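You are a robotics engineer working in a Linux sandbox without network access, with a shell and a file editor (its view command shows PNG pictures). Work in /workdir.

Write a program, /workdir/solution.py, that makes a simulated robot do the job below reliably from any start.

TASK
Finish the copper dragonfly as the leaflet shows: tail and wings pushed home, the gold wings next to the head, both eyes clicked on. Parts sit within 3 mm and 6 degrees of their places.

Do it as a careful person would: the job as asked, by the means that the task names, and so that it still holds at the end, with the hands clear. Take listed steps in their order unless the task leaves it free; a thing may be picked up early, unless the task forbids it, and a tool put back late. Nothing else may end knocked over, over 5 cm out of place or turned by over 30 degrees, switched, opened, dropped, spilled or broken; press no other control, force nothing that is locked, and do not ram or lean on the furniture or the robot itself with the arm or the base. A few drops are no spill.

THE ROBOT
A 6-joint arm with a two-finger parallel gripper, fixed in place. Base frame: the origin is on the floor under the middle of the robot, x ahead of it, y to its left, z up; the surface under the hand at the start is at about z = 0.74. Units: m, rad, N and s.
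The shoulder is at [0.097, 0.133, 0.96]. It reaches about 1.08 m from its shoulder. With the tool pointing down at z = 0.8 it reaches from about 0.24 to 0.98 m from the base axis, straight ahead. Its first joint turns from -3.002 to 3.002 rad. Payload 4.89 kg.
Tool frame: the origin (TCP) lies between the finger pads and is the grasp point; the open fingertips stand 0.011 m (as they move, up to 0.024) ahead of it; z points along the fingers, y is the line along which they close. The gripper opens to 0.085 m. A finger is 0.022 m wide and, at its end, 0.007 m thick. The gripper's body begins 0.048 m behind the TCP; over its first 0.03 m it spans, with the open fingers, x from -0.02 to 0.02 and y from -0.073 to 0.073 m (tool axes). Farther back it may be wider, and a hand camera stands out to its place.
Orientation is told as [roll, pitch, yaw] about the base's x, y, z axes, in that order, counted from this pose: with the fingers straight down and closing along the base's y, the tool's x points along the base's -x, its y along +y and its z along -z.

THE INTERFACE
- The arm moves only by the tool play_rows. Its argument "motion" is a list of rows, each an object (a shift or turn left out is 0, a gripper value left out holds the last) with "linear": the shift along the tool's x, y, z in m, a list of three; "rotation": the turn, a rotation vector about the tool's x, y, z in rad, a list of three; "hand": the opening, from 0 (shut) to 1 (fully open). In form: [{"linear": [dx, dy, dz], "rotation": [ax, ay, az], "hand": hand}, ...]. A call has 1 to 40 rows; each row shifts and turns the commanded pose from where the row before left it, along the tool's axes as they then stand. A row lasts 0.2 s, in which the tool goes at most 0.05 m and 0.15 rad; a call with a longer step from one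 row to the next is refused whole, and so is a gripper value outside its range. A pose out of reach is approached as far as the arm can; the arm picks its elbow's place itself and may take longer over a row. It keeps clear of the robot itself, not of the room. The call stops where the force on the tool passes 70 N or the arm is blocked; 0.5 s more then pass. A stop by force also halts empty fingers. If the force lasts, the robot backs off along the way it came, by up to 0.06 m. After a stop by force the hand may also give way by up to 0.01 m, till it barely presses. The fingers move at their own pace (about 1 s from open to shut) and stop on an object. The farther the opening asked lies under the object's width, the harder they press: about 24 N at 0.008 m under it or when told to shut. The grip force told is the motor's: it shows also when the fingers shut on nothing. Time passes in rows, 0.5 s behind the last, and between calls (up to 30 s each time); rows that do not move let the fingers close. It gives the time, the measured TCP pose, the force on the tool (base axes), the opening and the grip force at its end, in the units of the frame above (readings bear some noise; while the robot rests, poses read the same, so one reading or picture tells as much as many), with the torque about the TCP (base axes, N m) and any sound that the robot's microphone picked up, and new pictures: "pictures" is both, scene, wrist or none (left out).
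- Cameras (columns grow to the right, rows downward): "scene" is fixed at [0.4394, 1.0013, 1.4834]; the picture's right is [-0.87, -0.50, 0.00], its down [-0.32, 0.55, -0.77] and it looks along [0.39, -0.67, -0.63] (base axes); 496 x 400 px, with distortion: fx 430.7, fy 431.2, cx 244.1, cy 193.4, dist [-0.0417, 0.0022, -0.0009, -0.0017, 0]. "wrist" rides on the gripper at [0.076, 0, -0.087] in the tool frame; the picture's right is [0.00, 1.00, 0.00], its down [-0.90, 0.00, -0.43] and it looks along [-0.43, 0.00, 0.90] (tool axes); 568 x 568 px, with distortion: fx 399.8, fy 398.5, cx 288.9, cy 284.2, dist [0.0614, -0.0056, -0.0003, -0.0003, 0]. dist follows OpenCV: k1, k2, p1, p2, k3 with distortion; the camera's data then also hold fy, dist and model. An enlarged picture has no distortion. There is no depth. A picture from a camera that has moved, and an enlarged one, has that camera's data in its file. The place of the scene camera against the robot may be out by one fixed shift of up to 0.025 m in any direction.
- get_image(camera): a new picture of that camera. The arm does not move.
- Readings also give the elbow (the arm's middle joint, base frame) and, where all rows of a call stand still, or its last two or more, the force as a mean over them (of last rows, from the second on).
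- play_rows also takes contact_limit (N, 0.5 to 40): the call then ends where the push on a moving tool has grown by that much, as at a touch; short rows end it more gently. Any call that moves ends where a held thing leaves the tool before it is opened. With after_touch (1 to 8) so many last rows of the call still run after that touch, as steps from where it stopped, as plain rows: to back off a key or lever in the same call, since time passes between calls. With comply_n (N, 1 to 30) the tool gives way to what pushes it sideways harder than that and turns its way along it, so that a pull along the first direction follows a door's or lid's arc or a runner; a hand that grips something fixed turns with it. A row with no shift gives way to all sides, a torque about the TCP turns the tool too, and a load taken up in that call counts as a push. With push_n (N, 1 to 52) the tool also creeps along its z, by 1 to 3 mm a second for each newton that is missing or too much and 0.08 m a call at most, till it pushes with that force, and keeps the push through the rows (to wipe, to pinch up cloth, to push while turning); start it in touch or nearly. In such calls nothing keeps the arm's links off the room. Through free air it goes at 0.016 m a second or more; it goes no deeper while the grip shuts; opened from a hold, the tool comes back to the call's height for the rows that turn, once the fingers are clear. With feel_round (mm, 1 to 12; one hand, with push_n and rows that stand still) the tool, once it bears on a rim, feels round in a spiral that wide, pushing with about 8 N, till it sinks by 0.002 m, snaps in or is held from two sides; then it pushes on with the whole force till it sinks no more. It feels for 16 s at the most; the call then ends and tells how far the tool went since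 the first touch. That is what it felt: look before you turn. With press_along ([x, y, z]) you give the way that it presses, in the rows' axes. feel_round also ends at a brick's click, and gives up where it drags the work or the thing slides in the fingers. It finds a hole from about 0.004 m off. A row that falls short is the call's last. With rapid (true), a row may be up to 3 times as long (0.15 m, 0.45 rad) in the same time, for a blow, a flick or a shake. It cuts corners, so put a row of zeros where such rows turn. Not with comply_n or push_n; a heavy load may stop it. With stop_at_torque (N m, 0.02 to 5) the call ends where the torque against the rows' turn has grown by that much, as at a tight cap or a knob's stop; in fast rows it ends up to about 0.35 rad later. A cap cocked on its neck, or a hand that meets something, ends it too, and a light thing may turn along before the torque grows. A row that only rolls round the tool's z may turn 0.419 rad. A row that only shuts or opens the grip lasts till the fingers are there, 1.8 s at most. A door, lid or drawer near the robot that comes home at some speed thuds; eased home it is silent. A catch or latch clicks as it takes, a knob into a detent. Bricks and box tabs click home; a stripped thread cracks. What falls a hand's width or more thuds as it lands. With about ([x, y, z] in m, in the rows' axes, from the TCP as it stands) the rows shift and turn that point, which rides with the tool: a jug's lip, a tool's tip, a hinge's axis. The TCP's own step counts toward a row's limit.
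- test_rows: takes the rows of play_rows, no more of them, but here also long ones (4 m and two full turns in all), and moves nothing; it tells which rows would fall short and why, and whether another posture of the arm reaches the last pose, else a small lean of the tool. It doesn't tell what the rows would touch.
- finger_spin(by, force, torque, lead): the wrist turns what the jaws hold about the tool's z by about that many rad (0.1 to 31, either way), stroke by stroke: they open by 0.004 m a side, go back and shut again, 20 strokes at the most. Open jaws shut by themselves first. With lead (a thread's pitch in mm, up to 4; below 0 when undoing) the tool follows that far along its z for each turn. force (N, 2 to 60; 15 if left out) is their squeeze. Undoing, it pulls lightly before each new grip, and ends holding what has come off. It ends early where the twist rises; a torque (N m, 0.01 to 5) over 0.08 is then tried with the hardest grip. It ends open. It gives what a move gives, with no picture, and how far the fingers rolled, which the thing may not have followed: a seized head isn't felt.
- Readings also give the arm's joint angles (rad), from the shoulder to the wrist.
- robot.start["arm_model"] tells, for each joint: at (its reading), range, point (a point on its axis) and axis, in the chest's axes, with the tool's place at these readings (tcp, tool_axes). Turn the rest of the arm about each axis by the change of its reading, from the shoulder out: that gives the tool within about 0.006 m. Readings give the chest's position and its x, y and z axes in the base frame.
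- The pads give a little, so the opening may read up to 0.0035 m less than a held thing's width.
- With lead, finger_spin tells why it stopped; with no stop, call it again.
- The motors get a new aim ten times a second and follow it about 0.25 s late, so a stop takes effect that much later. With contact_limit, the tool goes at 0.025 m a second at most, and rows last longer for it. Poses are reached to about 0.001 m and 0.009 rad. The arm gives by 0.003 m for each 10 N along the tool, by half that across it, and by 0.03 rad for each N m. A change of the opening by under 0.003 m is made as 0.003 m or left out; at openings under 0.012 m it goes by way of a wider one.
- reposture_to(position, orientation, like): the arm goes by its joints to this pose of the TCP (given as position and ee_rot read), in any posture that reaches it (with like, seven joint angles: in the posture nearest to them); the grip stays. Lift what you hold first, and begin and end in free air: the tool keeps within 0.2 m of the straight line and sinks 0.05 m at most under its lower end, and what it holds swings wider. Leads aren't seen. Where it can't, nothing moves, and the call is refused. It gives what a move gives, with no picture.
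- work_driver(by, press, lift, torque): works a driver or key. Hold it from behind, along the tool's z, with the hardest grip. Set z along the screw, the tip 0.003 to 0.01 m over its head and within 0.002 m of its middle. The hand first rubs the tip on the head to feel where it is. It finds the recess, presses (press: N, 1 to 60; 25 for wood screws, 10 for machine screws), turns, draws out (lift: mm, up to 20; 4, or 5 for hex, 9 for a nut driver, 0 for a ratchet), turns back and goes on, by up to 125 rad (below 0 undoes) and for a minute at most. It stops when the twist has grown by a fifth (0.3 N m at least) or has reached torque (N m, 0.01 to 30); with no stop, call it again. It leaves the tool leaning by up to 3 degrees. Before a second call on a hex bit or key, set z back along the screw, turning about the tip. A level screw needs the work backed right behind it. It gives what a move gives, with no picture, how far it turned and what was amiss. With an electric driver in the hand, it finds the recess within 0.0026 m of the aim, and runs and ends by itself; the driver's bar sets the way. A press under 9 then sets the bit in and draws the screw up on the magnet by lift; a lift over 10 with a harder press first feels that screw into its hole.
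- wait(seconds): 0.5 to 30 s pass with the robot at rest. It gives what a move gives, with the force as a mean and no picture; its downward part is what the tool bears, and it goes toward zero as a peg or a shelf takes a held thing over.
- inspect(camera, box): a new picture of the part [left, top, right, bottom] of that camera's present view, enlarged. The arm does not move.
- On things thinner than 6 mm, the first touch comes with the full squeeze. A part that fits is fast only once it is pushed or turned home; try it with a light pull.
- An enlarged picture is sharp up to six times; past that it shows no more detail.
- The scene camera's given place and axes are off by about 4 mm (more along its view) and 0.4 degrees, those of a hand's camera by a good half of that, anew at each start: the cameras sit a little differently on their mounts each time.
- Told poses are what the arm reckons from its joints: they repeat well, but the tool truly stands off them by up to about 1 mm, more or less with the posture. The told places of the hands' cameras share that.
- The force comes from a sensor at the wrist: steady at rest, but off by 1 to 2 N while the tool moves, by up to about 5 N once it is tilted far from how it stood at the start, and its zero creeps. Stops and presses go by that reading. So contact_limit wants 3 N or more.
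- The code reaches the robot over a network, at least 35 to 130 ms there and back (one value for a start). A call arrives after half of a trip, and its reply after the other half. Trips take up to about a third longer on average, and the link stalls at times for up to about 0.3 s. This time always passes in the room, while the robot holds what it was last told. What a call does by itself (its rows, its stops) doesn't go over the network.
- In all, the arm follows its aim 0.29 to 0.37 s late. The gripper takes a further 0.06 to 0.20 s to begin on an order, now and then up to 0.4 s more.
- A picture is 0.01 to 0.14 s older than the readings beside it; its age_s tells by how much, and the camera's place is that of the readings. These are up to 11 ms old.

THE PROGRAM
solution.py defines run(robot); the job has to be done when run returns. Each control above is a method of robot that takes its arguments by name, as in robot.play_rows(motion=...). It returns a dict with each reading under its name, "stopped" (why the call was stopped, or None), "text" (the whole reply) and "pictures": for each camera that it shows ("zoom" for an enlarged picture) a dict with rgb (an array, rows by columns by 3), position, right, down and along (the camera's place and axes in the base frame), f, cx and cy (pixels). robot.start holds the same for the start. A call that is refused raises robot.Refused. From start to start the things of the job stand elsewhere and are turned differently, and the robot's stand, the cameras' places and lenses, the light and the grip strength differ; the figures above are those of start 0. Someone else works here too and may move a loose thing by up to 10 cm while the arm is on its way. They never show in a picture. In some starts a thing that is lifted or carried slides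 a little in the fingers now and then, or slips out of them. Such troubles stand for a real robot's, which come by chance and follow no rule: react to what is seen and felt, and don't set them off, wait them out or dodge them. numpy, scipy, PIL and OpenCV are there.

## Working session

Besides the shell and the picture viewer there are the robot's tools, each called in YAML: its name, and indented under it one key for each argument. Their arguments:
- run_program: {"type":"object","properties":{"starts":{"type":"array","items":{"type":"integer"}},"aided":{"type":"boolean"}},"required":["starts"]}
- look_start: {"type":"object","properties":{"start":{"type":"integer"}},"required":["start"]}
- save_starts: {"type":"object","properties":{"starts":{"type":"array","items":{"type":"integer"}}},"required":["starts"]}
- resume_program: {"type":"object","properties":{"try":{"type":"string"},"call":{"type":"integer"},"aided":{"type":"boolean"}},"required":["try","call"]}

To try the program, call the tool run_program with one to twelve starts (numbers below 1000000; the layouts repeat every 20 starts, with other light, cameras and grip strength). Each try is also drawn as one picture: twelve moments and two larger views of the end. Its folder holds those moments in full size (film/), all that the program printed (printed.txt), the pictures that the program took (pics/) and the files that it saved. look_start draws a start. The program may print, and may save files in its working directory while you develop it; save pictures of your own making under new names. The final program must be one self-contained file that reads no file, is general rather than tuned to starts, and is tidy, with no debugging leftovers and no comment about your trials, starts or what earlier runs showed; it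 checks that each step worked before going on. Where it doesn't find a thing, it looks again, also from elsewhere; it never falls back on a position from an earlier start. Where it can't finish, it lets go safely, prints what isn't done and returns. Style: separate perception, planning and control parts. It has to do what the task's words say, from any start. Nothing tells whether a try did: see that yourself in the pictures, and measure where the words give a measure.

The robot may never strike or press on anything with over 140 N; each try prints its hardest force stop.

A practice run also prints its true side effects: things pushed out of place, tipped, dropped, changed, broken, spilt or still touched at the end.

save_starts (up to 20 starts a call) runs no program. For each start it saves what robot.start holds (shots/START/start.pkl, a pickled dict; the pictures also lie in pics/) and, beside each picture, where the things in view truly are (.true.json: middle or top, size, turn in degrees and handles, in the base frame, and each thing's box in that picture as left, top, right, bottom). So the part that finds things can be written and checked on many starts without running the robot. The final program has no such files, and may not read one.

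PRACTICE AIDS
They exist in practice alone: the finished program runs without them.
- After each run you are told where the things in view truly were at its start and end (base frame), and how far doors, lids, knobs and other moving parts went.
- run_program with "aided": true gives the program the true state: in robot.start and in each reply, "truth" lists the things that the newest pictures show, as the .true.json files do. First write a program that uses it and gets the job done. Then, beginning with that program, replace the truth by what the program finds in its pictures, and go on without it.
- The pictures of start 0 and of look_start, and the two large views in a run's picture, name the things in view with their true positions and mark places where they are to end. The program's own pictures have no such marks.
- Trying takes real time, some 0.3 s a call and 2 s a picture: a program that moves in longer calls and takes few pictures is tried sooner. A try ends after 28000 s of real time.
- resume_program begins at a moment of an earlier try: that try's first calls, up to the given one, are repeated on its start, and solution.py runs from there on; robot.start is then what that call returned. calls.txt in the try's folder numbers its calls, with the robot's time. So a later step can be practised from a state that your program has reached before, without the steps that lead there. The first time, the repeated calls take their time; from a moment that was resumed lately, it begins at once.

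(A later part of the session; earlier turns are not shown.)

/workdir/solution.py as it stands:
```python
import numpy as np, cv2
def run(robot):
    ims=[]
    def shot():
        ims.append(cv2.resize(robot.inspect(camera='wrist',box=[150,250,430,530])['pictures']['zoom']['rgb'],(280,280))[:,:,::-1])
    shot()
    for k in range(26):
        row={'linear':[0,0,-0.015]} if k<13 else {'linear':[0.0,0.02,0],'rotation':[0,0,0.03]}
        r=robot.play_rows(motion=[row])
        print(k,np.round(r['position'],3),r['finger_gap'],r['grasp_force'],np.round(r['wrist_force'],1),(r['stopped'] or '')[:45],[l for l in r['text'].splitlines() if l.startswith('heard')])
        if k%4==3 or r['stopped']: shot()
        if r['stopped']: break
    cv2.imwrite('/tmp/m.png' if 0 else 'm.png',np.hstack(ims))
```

View /workdir/pics/a.png

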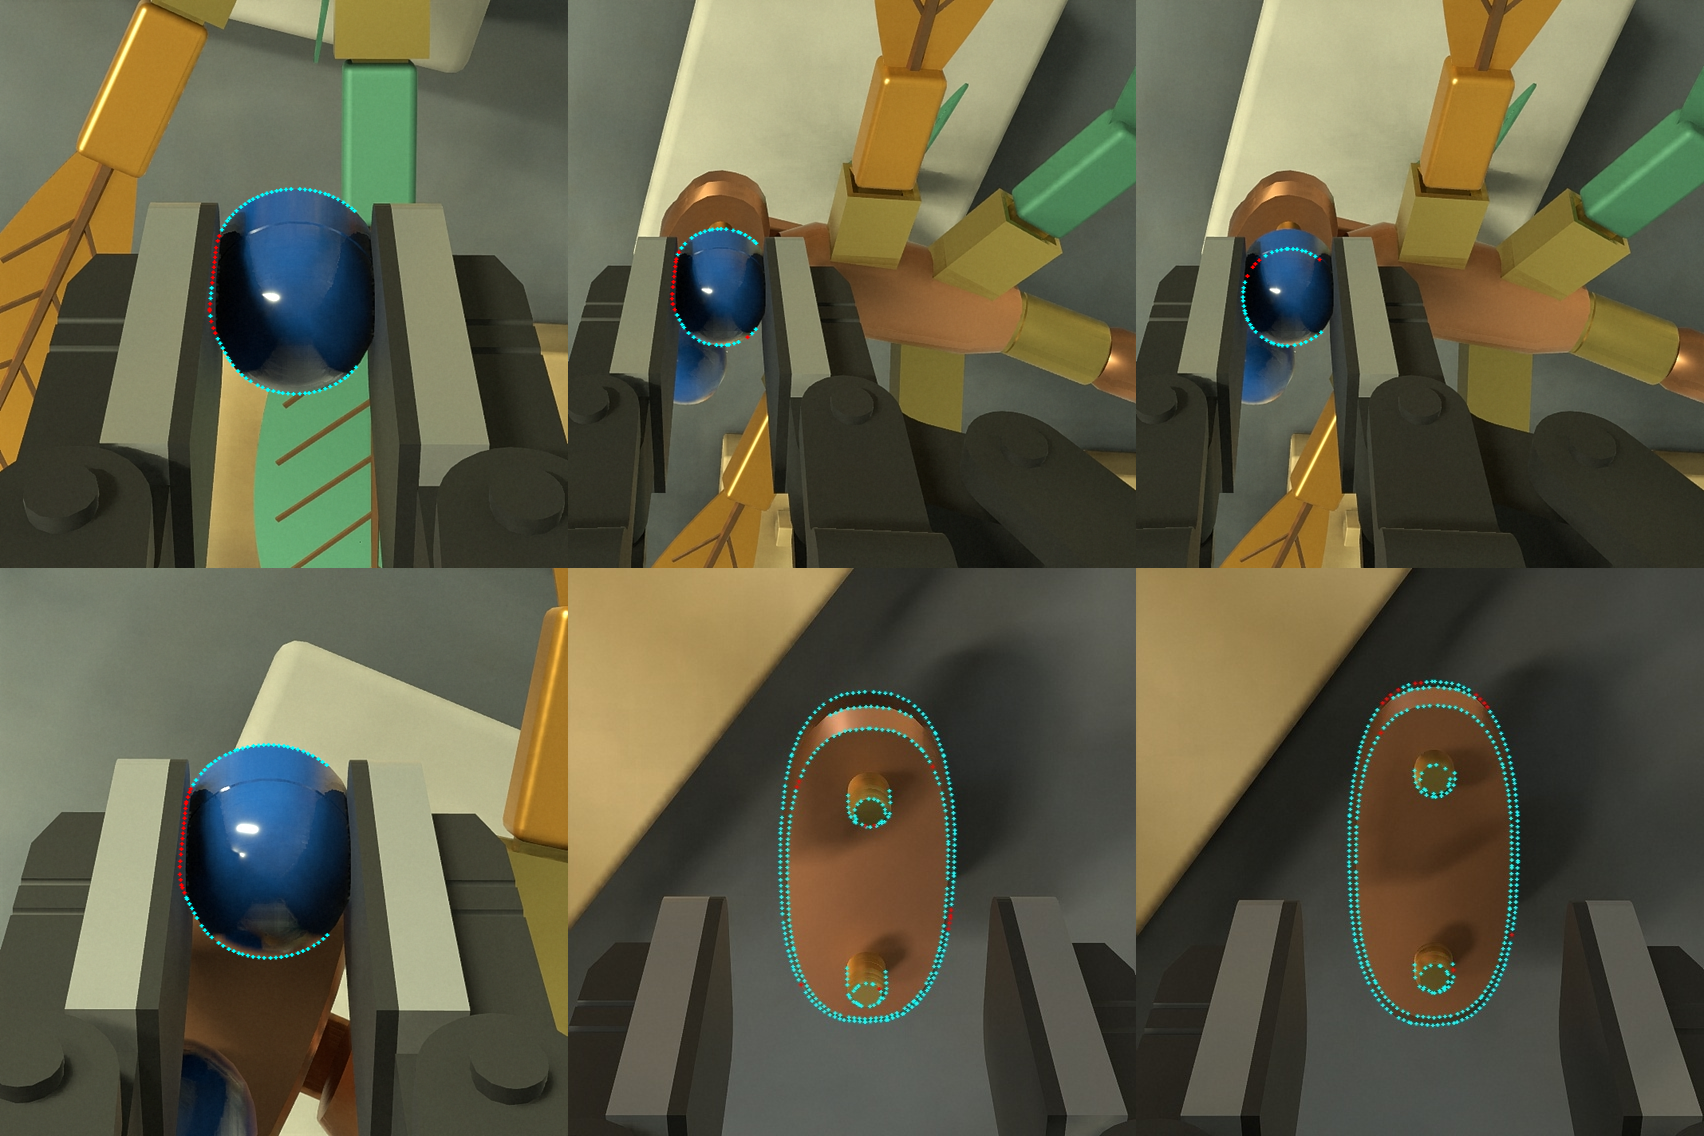

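```bash
cd /workdir && ls && wc -l src/*.py && cat dev/build.sh && ls runs 2>/dev/null | tail -30
```

```text
dev
pics
runs
shots
solution.py
src
start0
  170 src/10_geometry.py
  291 src/20_kit.py
  226 src/30_fit.py
  160 src/40_survey.py
  137 src/45_scene.py
  200 src/50_plan.py
  173 src/60_moves.py
  124 src/70_arm.py
  203 src/75_scout.py
  264 src/80_job.py
 1948 total
#!/bin/sh
cd /workdir && cat src/*.py dev/hooks.py > solution.py && python -c "import ast;ast.parse(open(\"solution.py\").read())"
015_start7
015_start9
016_start4
017_start4
018_start4
019_start0
019_start4
019_start5
019_start7
020_start1
020_start11
020_start12
020_start15
020_start16
020_start17
020_start18
020_start19
020_start2
020_start3
020_start6
020_start8
021_start1
021_start10
021_start12
021_start13
021_start14
021_start15
021_start17
021_start9
022_start12
```

```bash
cd /workdir && cat src/10_geometry.py src/20_kit.py
```

```text
"""Assembles the copper dragonfly: tail, green wings, gold wings, head, eyes.

The file has five parts: geometry, the kit's shapes, perception, planning and control.
A pose is a 4x4 matrix; lengths are in metres, except that shapes are drawn in millimetres.
"""
import copy
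import itertools
from collections import Counter
from contextlib import suppress
from dataclasses import dataclass, replace
from functools import cached_property, lru_cache

import cv2
import numpy as np
from scipy import ndimage
from scipy.spatial import ConvexHull, cKDTree
from scipy.spatial.transform import Rotation

# ======================================================================================
# Geometry
# ======================================================================================

MM = 1e-3
DEG = np.pi / 180
X, Y, Z = np.eye(3)


def unit(v):
    v = np.asarray(v, float)
    return v / np.maximum(np.linalg.norm(v, axis=-1, keepdims=True), 1e-12)


def wrap(angle):
    return (angle + np.pi) % (2 * np.pi) - np.pi


def frame(position=(0, 0, 0), axes=np.eye(3)):
    pose = np.eye(4)
    pose[:3, :3], pose[:3, 3] = axes, position
    return pose


def turn(rotvec):
    return frame(axes=cv2.Rodrigues(np.asarray(rotvec, float))[0])


def twist(six):
    """The pose that a shift and a rotation vector stand for."""
    return frame(six[:3]) @ turn(six[3:6])


def inv(pose):
    return frame(-pose[:3, :3].T @ pose[:3, 3], pose[:3, :3].T)


def rigid(pose):
    """The pose rid of the rounding errors that long chains of products gather."""
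    return frame(pose[:3, 3], Rotation.from_matrix(pose[:3, :3]).as_matrix())


def apply(pose, points):
    return np.asarray(points, float) @ pose[:3, :3].T + pose[:3, 3]


def distance(a, b):
    return np.linalg.norm(a[:3, 3] - b[:3, 3])


def rotvec_of(pose):
    return Rotation.from_matrix(pose[:3, :3]).as_rotvec()


def heading(v):
    return np.arctan2(v[1], v[0])


def swing(a, b):
    """The least turn that brings direction a onto direction b."""
    axis = np.cross(a, b + 1e-9)
    return turn(unit(axis) * np.arctan2(np.linalg.norm(axis), np.dot(a, b)))


class Shape:
    """A rigid thing made of convex solids, each given by its corners in millimetres."""

    def __init__(self, solids, crease=50 * DEG):
        self.solids = [np.asarray(s, float) * MM for s in solids]
        self.corners = np.vstack(self.solids)
        self.middle = (self.corners.min(0) + self.corners.max(0)) / 2
        self.centres = np.array([solid.mean(0) for solid in self.solids])
        self.radii = np.array([np.linalg.norm(solid - solid.mean(0), axis=1).max() for solid in self.solids])
        self.planes, ends, sides = [], [], []
        first = 0
        for corners in self.solids:
            hull = ConvexHull(corners)
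            self.planes.append(np.unique(hull.equations.round(7), axis=0))
            for face, slot in zip(*np.nonzero(hull.neighbors > np.arange(hull.nsimplex)[:, None])):
                pair = hull.equations[[face, hull.neighbors[face, slot]]]
                if pair[0, :3] @ pair[1, :3] < 1 - 1e-7:
                    ends.append(np.delete(hull.simplices[face], slot) + first)
                    sides.append(pair)
            first += len(corners)
        self.ends, self.sides = np.array(ends), np.array(sides)
        self.sharp = (self.sides[:, 0, :3] * self.sides[:, 1, :3]).sum(1) < np.cos(crease)

    def hides(self, eye, points, margin=-0.08 * MM):
        """Which of the points the shape, grown by the margin, screens from the eye."""
        hidden = np.zeros(len(points), bool)
        towards = self.centres - eye
        passes_by = (towards ** 2).sum(1) - (unit(points - eye) @ towards.T) ** 2
        for planes in itertools.compress(self.planes, (passes_by < (self.radii + 2 * MM) ** 2).any(0)):
            near = points @ planes[:, :3].T + planes[:, 3] - margin
            far = planes[:, :3] @ eye + planes[:, 3] - margin
            with np.errstate(divide="ignore", invalid="ignore"):
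                cut = near / (near - far)
            enter = np.where(near > 0, np.where(far > 0, 2, cut), 0).max(1)
            leave = np.where((near <= 0) & (far > 0), cut, 1).min(1)
            hidden |= enter < leave
        return hidden

    def sample_edges(self, eye, step):
        """Evenly spaced places (edge, fraction along it) on the outlines and creases."""
        front = self.sides[..., :3] @ eye + self.sides[..., 3] > 0
        edges = np.flatnonzero((front[:, 0] != front[:, 1]) | (front.all(1) & self.sharp))
        a, b = self.corners[self.ends[edges].T]
        length = np.linalg.norm(np.cross(b - a, unit(a - eye)), axis=1) + 1e-9
        total = np.cumsum(length)
        along = np.arange(step / 2, total[-1], step)
        which = np.searchsorted(total, along)
        return edges[which], 1 - (total[which] - along) / length[which]

    def outline(self, eye, step):
        """Points on the edges that the eye sees, and their directions."""
        edges, fraction = self.sample_edges(eye, step)
        a, b = self.corners[self.ends[edges].T]
        points = a + (b - a) * fraction[:, None]
        seen = ~self.hides(eye, points)
        return points[seen], unit(b - a)[seen]


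def screened(things, eye, points, margin=0.4 * MM):
    """Which of the points any of the things, pairs of a shape and a pose, hides from the eye."""
    hidden = np.zeros(len(points), bool)
    for shape, pose in things:
        hidden |= shape.hides(apply(inv(pose), eye), apply(inv(pose), points), margin)
    return hidden


def box(xs, ys, zs):
    """A box from three spans; a single number is a width centred on zero."""
    spans = [s if np.ndim(s) else (-s / 2, s / 2) for s in (xs, ys, zs)]
    return np.array(list(itertools.product(*spans)), float)


def round_box(xs, ys, zs, radius):
    corners = box(xs, ys, zs)
    core = corners - radius * np.sign(corners - corners.mean(0))
    rays = unit([d for d in itertools.product((-1, 0, 1), repeat=3) if any(d)])
    return (core[:, None] + radius * rays).reshape(-1, 3)


def lathe(profile, axis=2, sides=24):
    """A solid of revolution about the x (0) or z (2) axis, from (height, radius) pairs."""
    angles = np.arange(sides) * 2 * np.pi / sides
    points = [(r * np.cos(a), r * np.sin(a), h) for h, r in profile for a in angles]
    return np.roll(points, (axis + 1) % 3, axis=1)


def prism(outline, zs):
    return np.array([(x, y, z) for x, y in outline for z in zs], float)


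# ======================================================================================
# The kit and the hand
# ======================================================================================

TABLE_HEIGHT = 0.74
BODY_HEIGHT = 140 * MM
STONE_HEIGHT = 44 * MM
BOARD_HEIGHT = 18 * MM
RACK_HEIGHT = 34 * MM
FULL_GAP = 85 * MM


def socket(x, y, z, azimuth, rise):
    """A socket's mouth on the body; its x axis points out of the hole."""
    return frame(np.array([x, y, z]) * MM) @ turn(Z * azimuth * DEG) @ turn(-Y * rise * DEG)


# The body's frame lies on the thorax's axis over the middle of the stone, x toward the head.
TAIL_SEAT = socket(-49.2, 0, 7.55, 180, 16)
WING_MOUTHS = ([socket(-17.4, side * 30.05, 9.6, side * 105, 18) for side in (1, -1)]
               + [socket(16.3, side * 30.33, 9.6, side * 79, 18) for side in (1, -1)])
WING_SEATS = [mouth @ frame(X * 1.7 * MM) for mouth in WING_MOUTHS]  # a tab is longer than its hole
HEAD_SEAT = frame((46 * MM, 0, -7 * MM)) @ turn(Z * 90 * DEG)
EYE_SEATS = [frame((side * 13.5 * MM, 0, 23 * MM)) for side in (1, -1)]  # in the head's frame

WING_SOCKETS = [apply(mouth, box((-24, 0), 15, 10) * MM) / MM for mouth in WING_MOUTHS]
BODY = Shape(WING_SOCKETS + [
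    apply(TAIL_SEAT, lathe([(-22, 7.75), (-0.5, 7.75), (0, 7.25)], 0, 36) * MM) / MM,
    np.vstack([box((42.5, 49.5), 7, (-7, 3.5)), box((43.5, 48.5), 5, (5,))]),
    round_box((23, 53), 10, (-13, -7), 0.7),
    lathe([(-28, 9), (-18, 11.4), (5, 12.5), (22, 11.5), (30, 7)], 0)])
STONE = Shape([round_box(120, 150, (-140, -96), 3)])
REED = Shape([np.vstack([box((-19, -5), (5, 19), (-96,)), box((-20, -6), (-41,), (-41,)), box((-19, -5), (61,), (-49,))]),
              np.vstack([box((-18, -4), (4, 18), (-50,)), box(14, 14, (-10,))])])
BODY_BULK = Shape(WING_SOCKETS + [solid / MM for solid in REED.solids] + [
    apply(TAIL_SEAT, box((-22, 0), 15.5, 15.5) * MM) / MM,
    box((42.5, 49.5), 7, (-7, 5)), box((23, 53), 10, (-13, -7)),
    lathe([(-28, 10), (5, 13.5), (22, 12.5), (30, 7.5)], 0, 8), box(120, 150, (-140, -96))])

# The leaflet's frame lies in the middle of the sheet's lower edge; the sheet leans toward +x.
SHEET = Shape([np.vstack([box((0, 1), 420, (0,)), box((133, 134), 420, (265,))])])
LEAFLET_BULK = Shape([np.vstack([box((-4, 200), 430, (0,)), box((126, 175), 440, (278,))])])

# A board's frame lies on the table under its middle, with the gold wing's rack toward -y.
BOARD = Shape([box(170, 235, (0, 18))])


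def board_bulk(side):
    """A board with its posts; the wings on it point toward +x (side 1) or -x (side -1)."""
    posts = [box((-52, -37), (y - 5, y + 5), (18, 29)) for y in (-82, 3)]
    posts += [box((14, 24), (y - 16, y + 16), (18, 32)) for y in (-82, 3)]
    if side > 0:
        posts += [box((x - 5, x + 5), (74, 102), (18, 35)) for x in (-42, 45)]
    else:
        posts += [box((-42, -34), (83, 91), (18, 33))]
    return Shape([solid * (side, 1, 1) for solid in posts + [box(170, 235, (0, 18))]])


def wing_shape(length, half_widths):
    """A wing: origin at the shoulder, the tab along -x, the blade along +x."""
    stations = 25 + (length - 25) * np.array([0, .1, .2, .3, .4, .5, .6, .7, .8, .88, .95, 1])
    blade = [(x, side * w) for x, w in zip(stations, half_widths) for side in (1, -1)]
    return Shape([np.vstack([box((-18.5, 0), 9, 4), box((-20,), 7, 2)]),
                  round_box((0, 26), 12, 9, 1), prism(blade, (-0.4, 0.4))])


def veined(wing, length, spans):
    """The wing with the pairs of veins on its blade, which reach out by the spans."""
    veins = []
    for (root, span), side in itertools.product(zip(np.linspace(36, length - 27, 6), spans), (1, -1)):
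        ends, across = np.array([(root + 1.5, span / 8), (root + 12, span)]), unit((span, -12)) / 2
        veins.append(prism(np.vstack([ends + across, ends - across]) * (1, side), (-0.7, 0.7)))
    return Shape([solid / MM for solid in wing.solids] + veins)


def tail_shape():
    """The tail: origin at the shoulder, the pin along -x, the beads along +x."""
    solids = [lathe([(-20.4, 2.8), (-18.5, 4), (0, 4)], 0)]
    for bead in range(8):
        x, r = 14.5 * bead, 7.8 - 0.41 * bead
        end = [(x + 12, r), (x + 14.5, 0.79 * r)] if bead < 7 else [(x + 10, r), (119.6, 1.7)]
        solids.append(lathe([(x, 0.84 * r), (x + 3, r)] + end, 0))
    return Shape(solids)


def head_shape():
    """The head: origin under the collar, the eye pins side by side along x."""
    angles = np.arange(32) * np.pi / 16
    ring = np.c_[np.cos(angles), np.sin(angles)]
    ring = np.sign(ring) * np.abs(ring) ** 0.79
    layers = [(17.8, 8.5, 12.5), (24.1, 11.5, 16), (24.1, 11.5, 21), (22, 10.5, 23)]
    pin = lathe([(22, 2.6), (27.9, 2.6), (29, 1.9)], sides=16)
    return Shape([lathe([(0, 11), (15, 11)], sides=32),
                  np.vstack([prism(ring * (a, b), (z,)) for a, b, z in layers]),
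                  pin + 13.5 * X, pin - 13.5 * X], crease=42 * DEG)


def fingertip(gap):
    """How far the fingertips stand ahead of the TCP at this opening."""
    return np.sqrt((57 * MM) ** 2 - (gap / 2 - 6 * MM) ** 2) - 32.8 * MM


def finger_shape(gap):
    half, tip = gap / 2 / MM, fingertip(gap) / MM
    finger = [box(22, (half, half + 7), (tip - 38, tip)),
              box(16, (half + 6, half + 14), (tip - 40, tip - 6)),
              np.vstack([box(30, (half, half + 20), (tip - 37,)),
                         box(40, (half, half + 36), (tip - 48,)), box(40, (5, 76), (-70,))])]
    return Shape([solid * (1, side, 1) for solid in finger for side in (1, -1)])


@lru_cache(maxsize=64)
def hand_spheres(gap):
    """Rows of x, y, z and radius that cover the hand, with room to spare behind the fingers."""
    half, tip = gap / 2 / MM, fingertip(gap) / MM
    side = [(x, half + 3.5, tip - 3.5 - z, 3.5) for x in (-7.5, -2.5, 2.5, 7.5) for z in range(0, 36, 5)]
    side += [(0, half + 7, tip - z, 9) for z in (17, 26, 35)]
    side += [(x, y, z, 17) for x in (-8, 8)
             for y, z in np.linspace((half + 19, tip - 50), (57 + half / 8, -70), 4)]
    side += [(0, 22, -68, 26), (0, 22, -92, 30)]
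    middle = [(82, 0, -101, 28), (52, 0, -113, 16)] + [(0, 0, z, 46) for z in range(-120, -290, -24)]
    return np.vstack([side, np.array(side) * (1, -1, 1, 1), middle]) * MM


@dataclass(eq=False)
class Grasp:
    tool: np.ndarray  # the tool's pose in the part's frame
    width: float
    cost: float = 0.0
    lean: float = 0.0


def grasps(point, width, overlap, spins, leans, cost=0.0, tipped=(0,)):
    """Grasps from above on a point of a part, leaning about the line along which the jaws close.

    The part may lie `tipped` over about that line. The lowest corner of the pads reaches `overlap`
    past the point. Millimetres and degrees.
    """
    found = []
    for spin, tip, lean in itertools.product(spins, np.array(tipped) * DEG, np.array(leans) * DEG):
        sine, cosine = abs(np.sin(lean)), np.cos(lean)
        from_side = np.clip(overlap * (1 - 0.62 * cosine) / max(sine, 1e-3), 3, 11)
        from_tip = (overlap - from_side * sine) / cosine
        tool = (frame(np.array(point) * MM) @ turn(Z * spin * DEG) @ turn(Y * (np.pi + tip + lean))
                @ frame((np.sign(lean) * (11 - from_side) * MM, 0, from_tip * MM - fingertip(width * MM))))
        found.append(Grasp(tool, width * MM, cost, tip + lean))
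    return found


@dataclass(eq=False)
class Kind:
    name: str
    colour: str
    shape: Shape
    bulk: Shape        # a plain outer form, for keeping clear of it
    symmetries: list   # turns that leave it looking and fitting the same
    rests: list        # the ways it can lie on a level surface at z = 0, the handiest first
    grasps: list
    axis: np.ndarray   # the way it comes off its seat
    depth: float       # how far it travels from first meeting its seat until it is home
    play: tuple        # by how many degrees it can rock on its seat, about each axis
    racked: bool = False
    snaps: bool = False
    close_up: Shape = None  # the shape with details that show only from near by
    makeshifts: tuple = ()  # grasps that serve only to fetch it out of an awkward place
    berths: tuple = ()      # other ways to set it down: on its side, or so little tilted that it rights itself

    @property
    def lead(self):
        """The point that meets the seat first."""
        return -self.axis * self.depth * self.racked

    @cached_property
    def size(self):
        return np.linalg.norm(np.ptp(self.shape.corners, axis=0))

    @cached_property
    def skin(self):
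        """Points spread over the edges of its bulk."""
        points = np.vstack([np.linspace(a, b, int(np.linalg.norm(b - a) / 0.012) + 2)
                            for a, b in self.bulk.corners[self.bulk.ends]])
        return points[np.unique(np.floor(points / 0.009), axis=0, return_index=True)[1]]


def spins_about(axis, count):
    return [turn(axis * 2 * np.pi * k / count) for k in range(count)]


def resting(shape, rotvec):
    pose = turn(np.array(rotvec) * DEG)
    return frame(-Z * apply(pose, shape.corners)[:, 2].min()) @ pose


def either_way(*angles):
    return [0, *angles, *(-angle for angle in angles)]


def wing_kind(name, colour, length, half_widths, veins):
    shape, half = wing_shape(length, half_widths), max(half_widths)
    blade = [(x, side * w) for x, w in ((26, 7), (55, half), (length - 15, half), (length, 8)) for side in (1, -1)]
    bulk = Shape([box((-20, 0), 9, 4), box((0, 26), 12, 9), prism(blade, (-2, 2))])
    by_block = (grasps((13, 0, 0), 12, 10, (0,), either_way(10, 20))
                + grasps((13, 0, 0), 12, 10, (180,), either_way(10, 20), cost=0.3)
                + grasps((13, 0, 0), 12, 3, (0,), either_way(10, 20, 35), cost=0.8)
                + grasps((13, 0, 0), 12, 3, (180,), either_way(10, 20, 35), cost=1.1))
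    flat = (grasps((13, 0, 1.5), 12, 4.5, (0, 180), (50, -50, 65, -65))
            + grasps((-10, 0, 2), 9, 5.5, (0, 180), either_way(25, 50), cost=3))
    on_edge = [replace(grasp, tool=turn(X * np.pi / 2) @ grasp.tool)
               for x, width, overlap, cost in ((13, 9, 4, 1), (length / 2, 2, -4, 3), (length - 25, 2, 0, 4))
               for grasp in grasps((x, 0, 0), width, overlap, (0, 180), (0,), cost, either_way(25))]
    return Kind(name, colour, shape, bulk, spins_about(X, 2), [resting(shape, (0, 1, 0))], by_block, X, 20 * MM,
                (0.5, 2, 0.7), racked=True, close_up=veined(shape, length, veins), makeshifts=(*flat, *on_edge))


def tail_kind():
    shape = tail_shape()
    bulk = Shape([lathe([(-20, 4), (0, 4)], 0, 8), lathe([(0, 8), (120, 5)], 0, 8)])
    by_beads = (grasps((29, 0, 0), 14.6, 10, (0,), either_way(12, 24, 36))
                + grasps((29, 0, 0), 14.6, 10, (180,), either_way(12, 24, 36), cost=0.3)
                + grasps((29, 0, 0), 14.6, 5.5, (0, 180), either_way(18, 36), cost=0.8)
                + grasps((48, 0, 0), 13.6, 5, (0, 180), either_way(24), cost=1.1))
    anywhere = tuple(grasp for x, width, overlap in ((-10, 8, 5), (10, 15.6, 6), (50, 13, 5), (80, 11.6, 4), (105, 10, 3.5))
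                     for grasp in grasps((x, 0, 0), width, overlap, (0, 180), either_way(25, 50), abs(x - 45) / 30))
    return Kind("tail", "copper", shape, bulk, spins_about(X, 24), [resting(shape, (0, 1.6, 0))],
                by_beads, X, 20 * MM, (0.1, 1.5, 0.7), racked=True, makeshifts=anywhere)


def head_kind():
    shape = head_shape()
    plate = [(sx * x, sy * y) for x, y in ((24.3, 5), (15, 11.5)) for sx in (1, -1) for sy in (1, -1)]
    bulk = Shape([lathe([(0, 11.5), (13, 11.5)], sides=8), prism(plate, (13, 23)), box(32, 5, (23, 29))])
    by_sides = (grasps((0, 0, 18.5), 23, 12, (0,), either_way(12, 24, 36, 50, 64))
                + grasps((0, 0, 18.5), 23, 3, (0,), either_way(12, 24), cost=2)
                + grasps((0, 0, 18.5), 23, 6, (0,), either_way(20, 40), cost=0.2, tipped=(180,)))
    by_ends = (grasps((0, 0, 18.5), 49, 12, (90,), either_way(15, 30, 44, 60), cost=0.1)
               + grasps((0, 0, 18.5), 49, 9.5, (90,), either_way(15, 30, 44, 55), cost=0.3, tipped=(87, -87))
               + grasps((0, 0, 18.5), 49, 8, (90,), either_way(22, 42), cost=0.4, tipped=(145, -145, 180)))
    by_collar = (grasps((0, 0, 0), 22, 8, 90 + np.array(either_way(18, 32, 45)), (0,), cost=1, tipped=(90, -90))
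                 + grasps((0, 0, 0), 22, 10.5, (45, 90, 135), either_way(20, 35), cost=0.8, tipped=(180,)))
    by_top = (grasps((0, 0, 26), 32.2, 2.2, (90,), (0,), cost=3, tipped=either_way(10))
              + grasps((0, 0, 21), 23, 2.5, (0,), either_way(12, 24), cost=3.5))
    return Kind("head", "copper", shape, bulk, spins_about(Z, 2),
                [resting(shape, (tilt, 0, 0)) for tilt in (0, 87, 145, 180)], by_sides + by_ends + by_collar + by_top,
                Z, 12 * MM, (0.5, 0.5, 2), berths=(resting(shape, (16, 0, 0)), resting(shape, (87, 0, 0))))


def eye_kind():
    shape = Shape([lathe([(0, 8.5), (9.3, 8.5), (13.4, 7.05), (15.9, 3.6), (16.5, 0.5)], sides=32)])
    by_side = (grasps((0, 0, 6), 17, 4, (0,), either_way(12, 24))
               + grasps((0, 0, 6), 17, 4, (0,), (40, -40, 54, -54, 66, -66), cost=0.2)
               + grasps((0, 0, 12), 17, 6.5, (0,), (0,), cost=0.4, tipped=(90, -90))
               + grasps((0, 0, 12.5), 17, 3.7, (0,), (0,), cost=1, tipped=(70, -70))
               + grasps((0, 0, 5), 17, 6.5, (0,), either_way(20, 40), cost=0.4, tipped=(90, -90)))
    return Kind("eye", "blue", shape, Shape([lathe([(0, 8.8), (16.5, 8.8)], sides=12)]), spins_about(Z, 24),
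                [resting(shape, (tilt, 0, 0)) for tilt in (0, 90)], by_side, Z, 6 * MM, (0.5, 0.5, 0.1),
                snaps=True, berths=(resting(shape, (30, 0, 0)),))


GREEN_WING = wing_kind("green wing", "green", 115, (6.6, 10.9, 14.5, 17.4, 19.5, 20.8, 21, 20, 17.4, 13.8, 9.2, 3),
                       (13.4, 15.8, 17, 17, 15.8, 13))
GOLD_WING = wing_kind("gold wing", "gold", 130, (4.9, 8.7, 11.7, 13.9, 15.1, 15.5, 15.1, 14, 11.9, 9.4, 6.4, 2.3),
                      (9.2, 11.3, 12.4, 12.5, 11.4, 8.8))
TAIL, HEAD, EYE = tail_kind(), head_kind(), eye_kind()


@dataclass(eq=False)
class Step:
    name: str
    kind: Kind
    seat: np.ndarray   # in the frame of the part that it goes on
    on: "Step" = None  # the step that fitted that part; None for the body


HEAD_STEP = Step("head", HEAD, HEAD_SEAT)
STEPS = [Step("tail", TAIL, TAIL_SEAT),
         Step("left green wing", GREEN_WING, WING_SEATS[0]), Step("right green wing", GREEN_WING, WING_SEATS[1]),
         Step("left gold wing", GOLD_WING, WING_SEATS[2]), Step("right gold wing", GOLD_WING, WING_SEATS[3]),
         HEAD_STEP,
         Step("left eye", EYE, EYE_SEATS[0], HEAD_STEP), Step("right eye", EYE, EYE_SEATS[1], HEAD_STEP)]


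@dataclass(eq=False)
class Part:
    kind: Kind
    pose: np.ndarray

    @property
    def middle(self):
        return apply(self.pose, self.kind.shape.middle)
```

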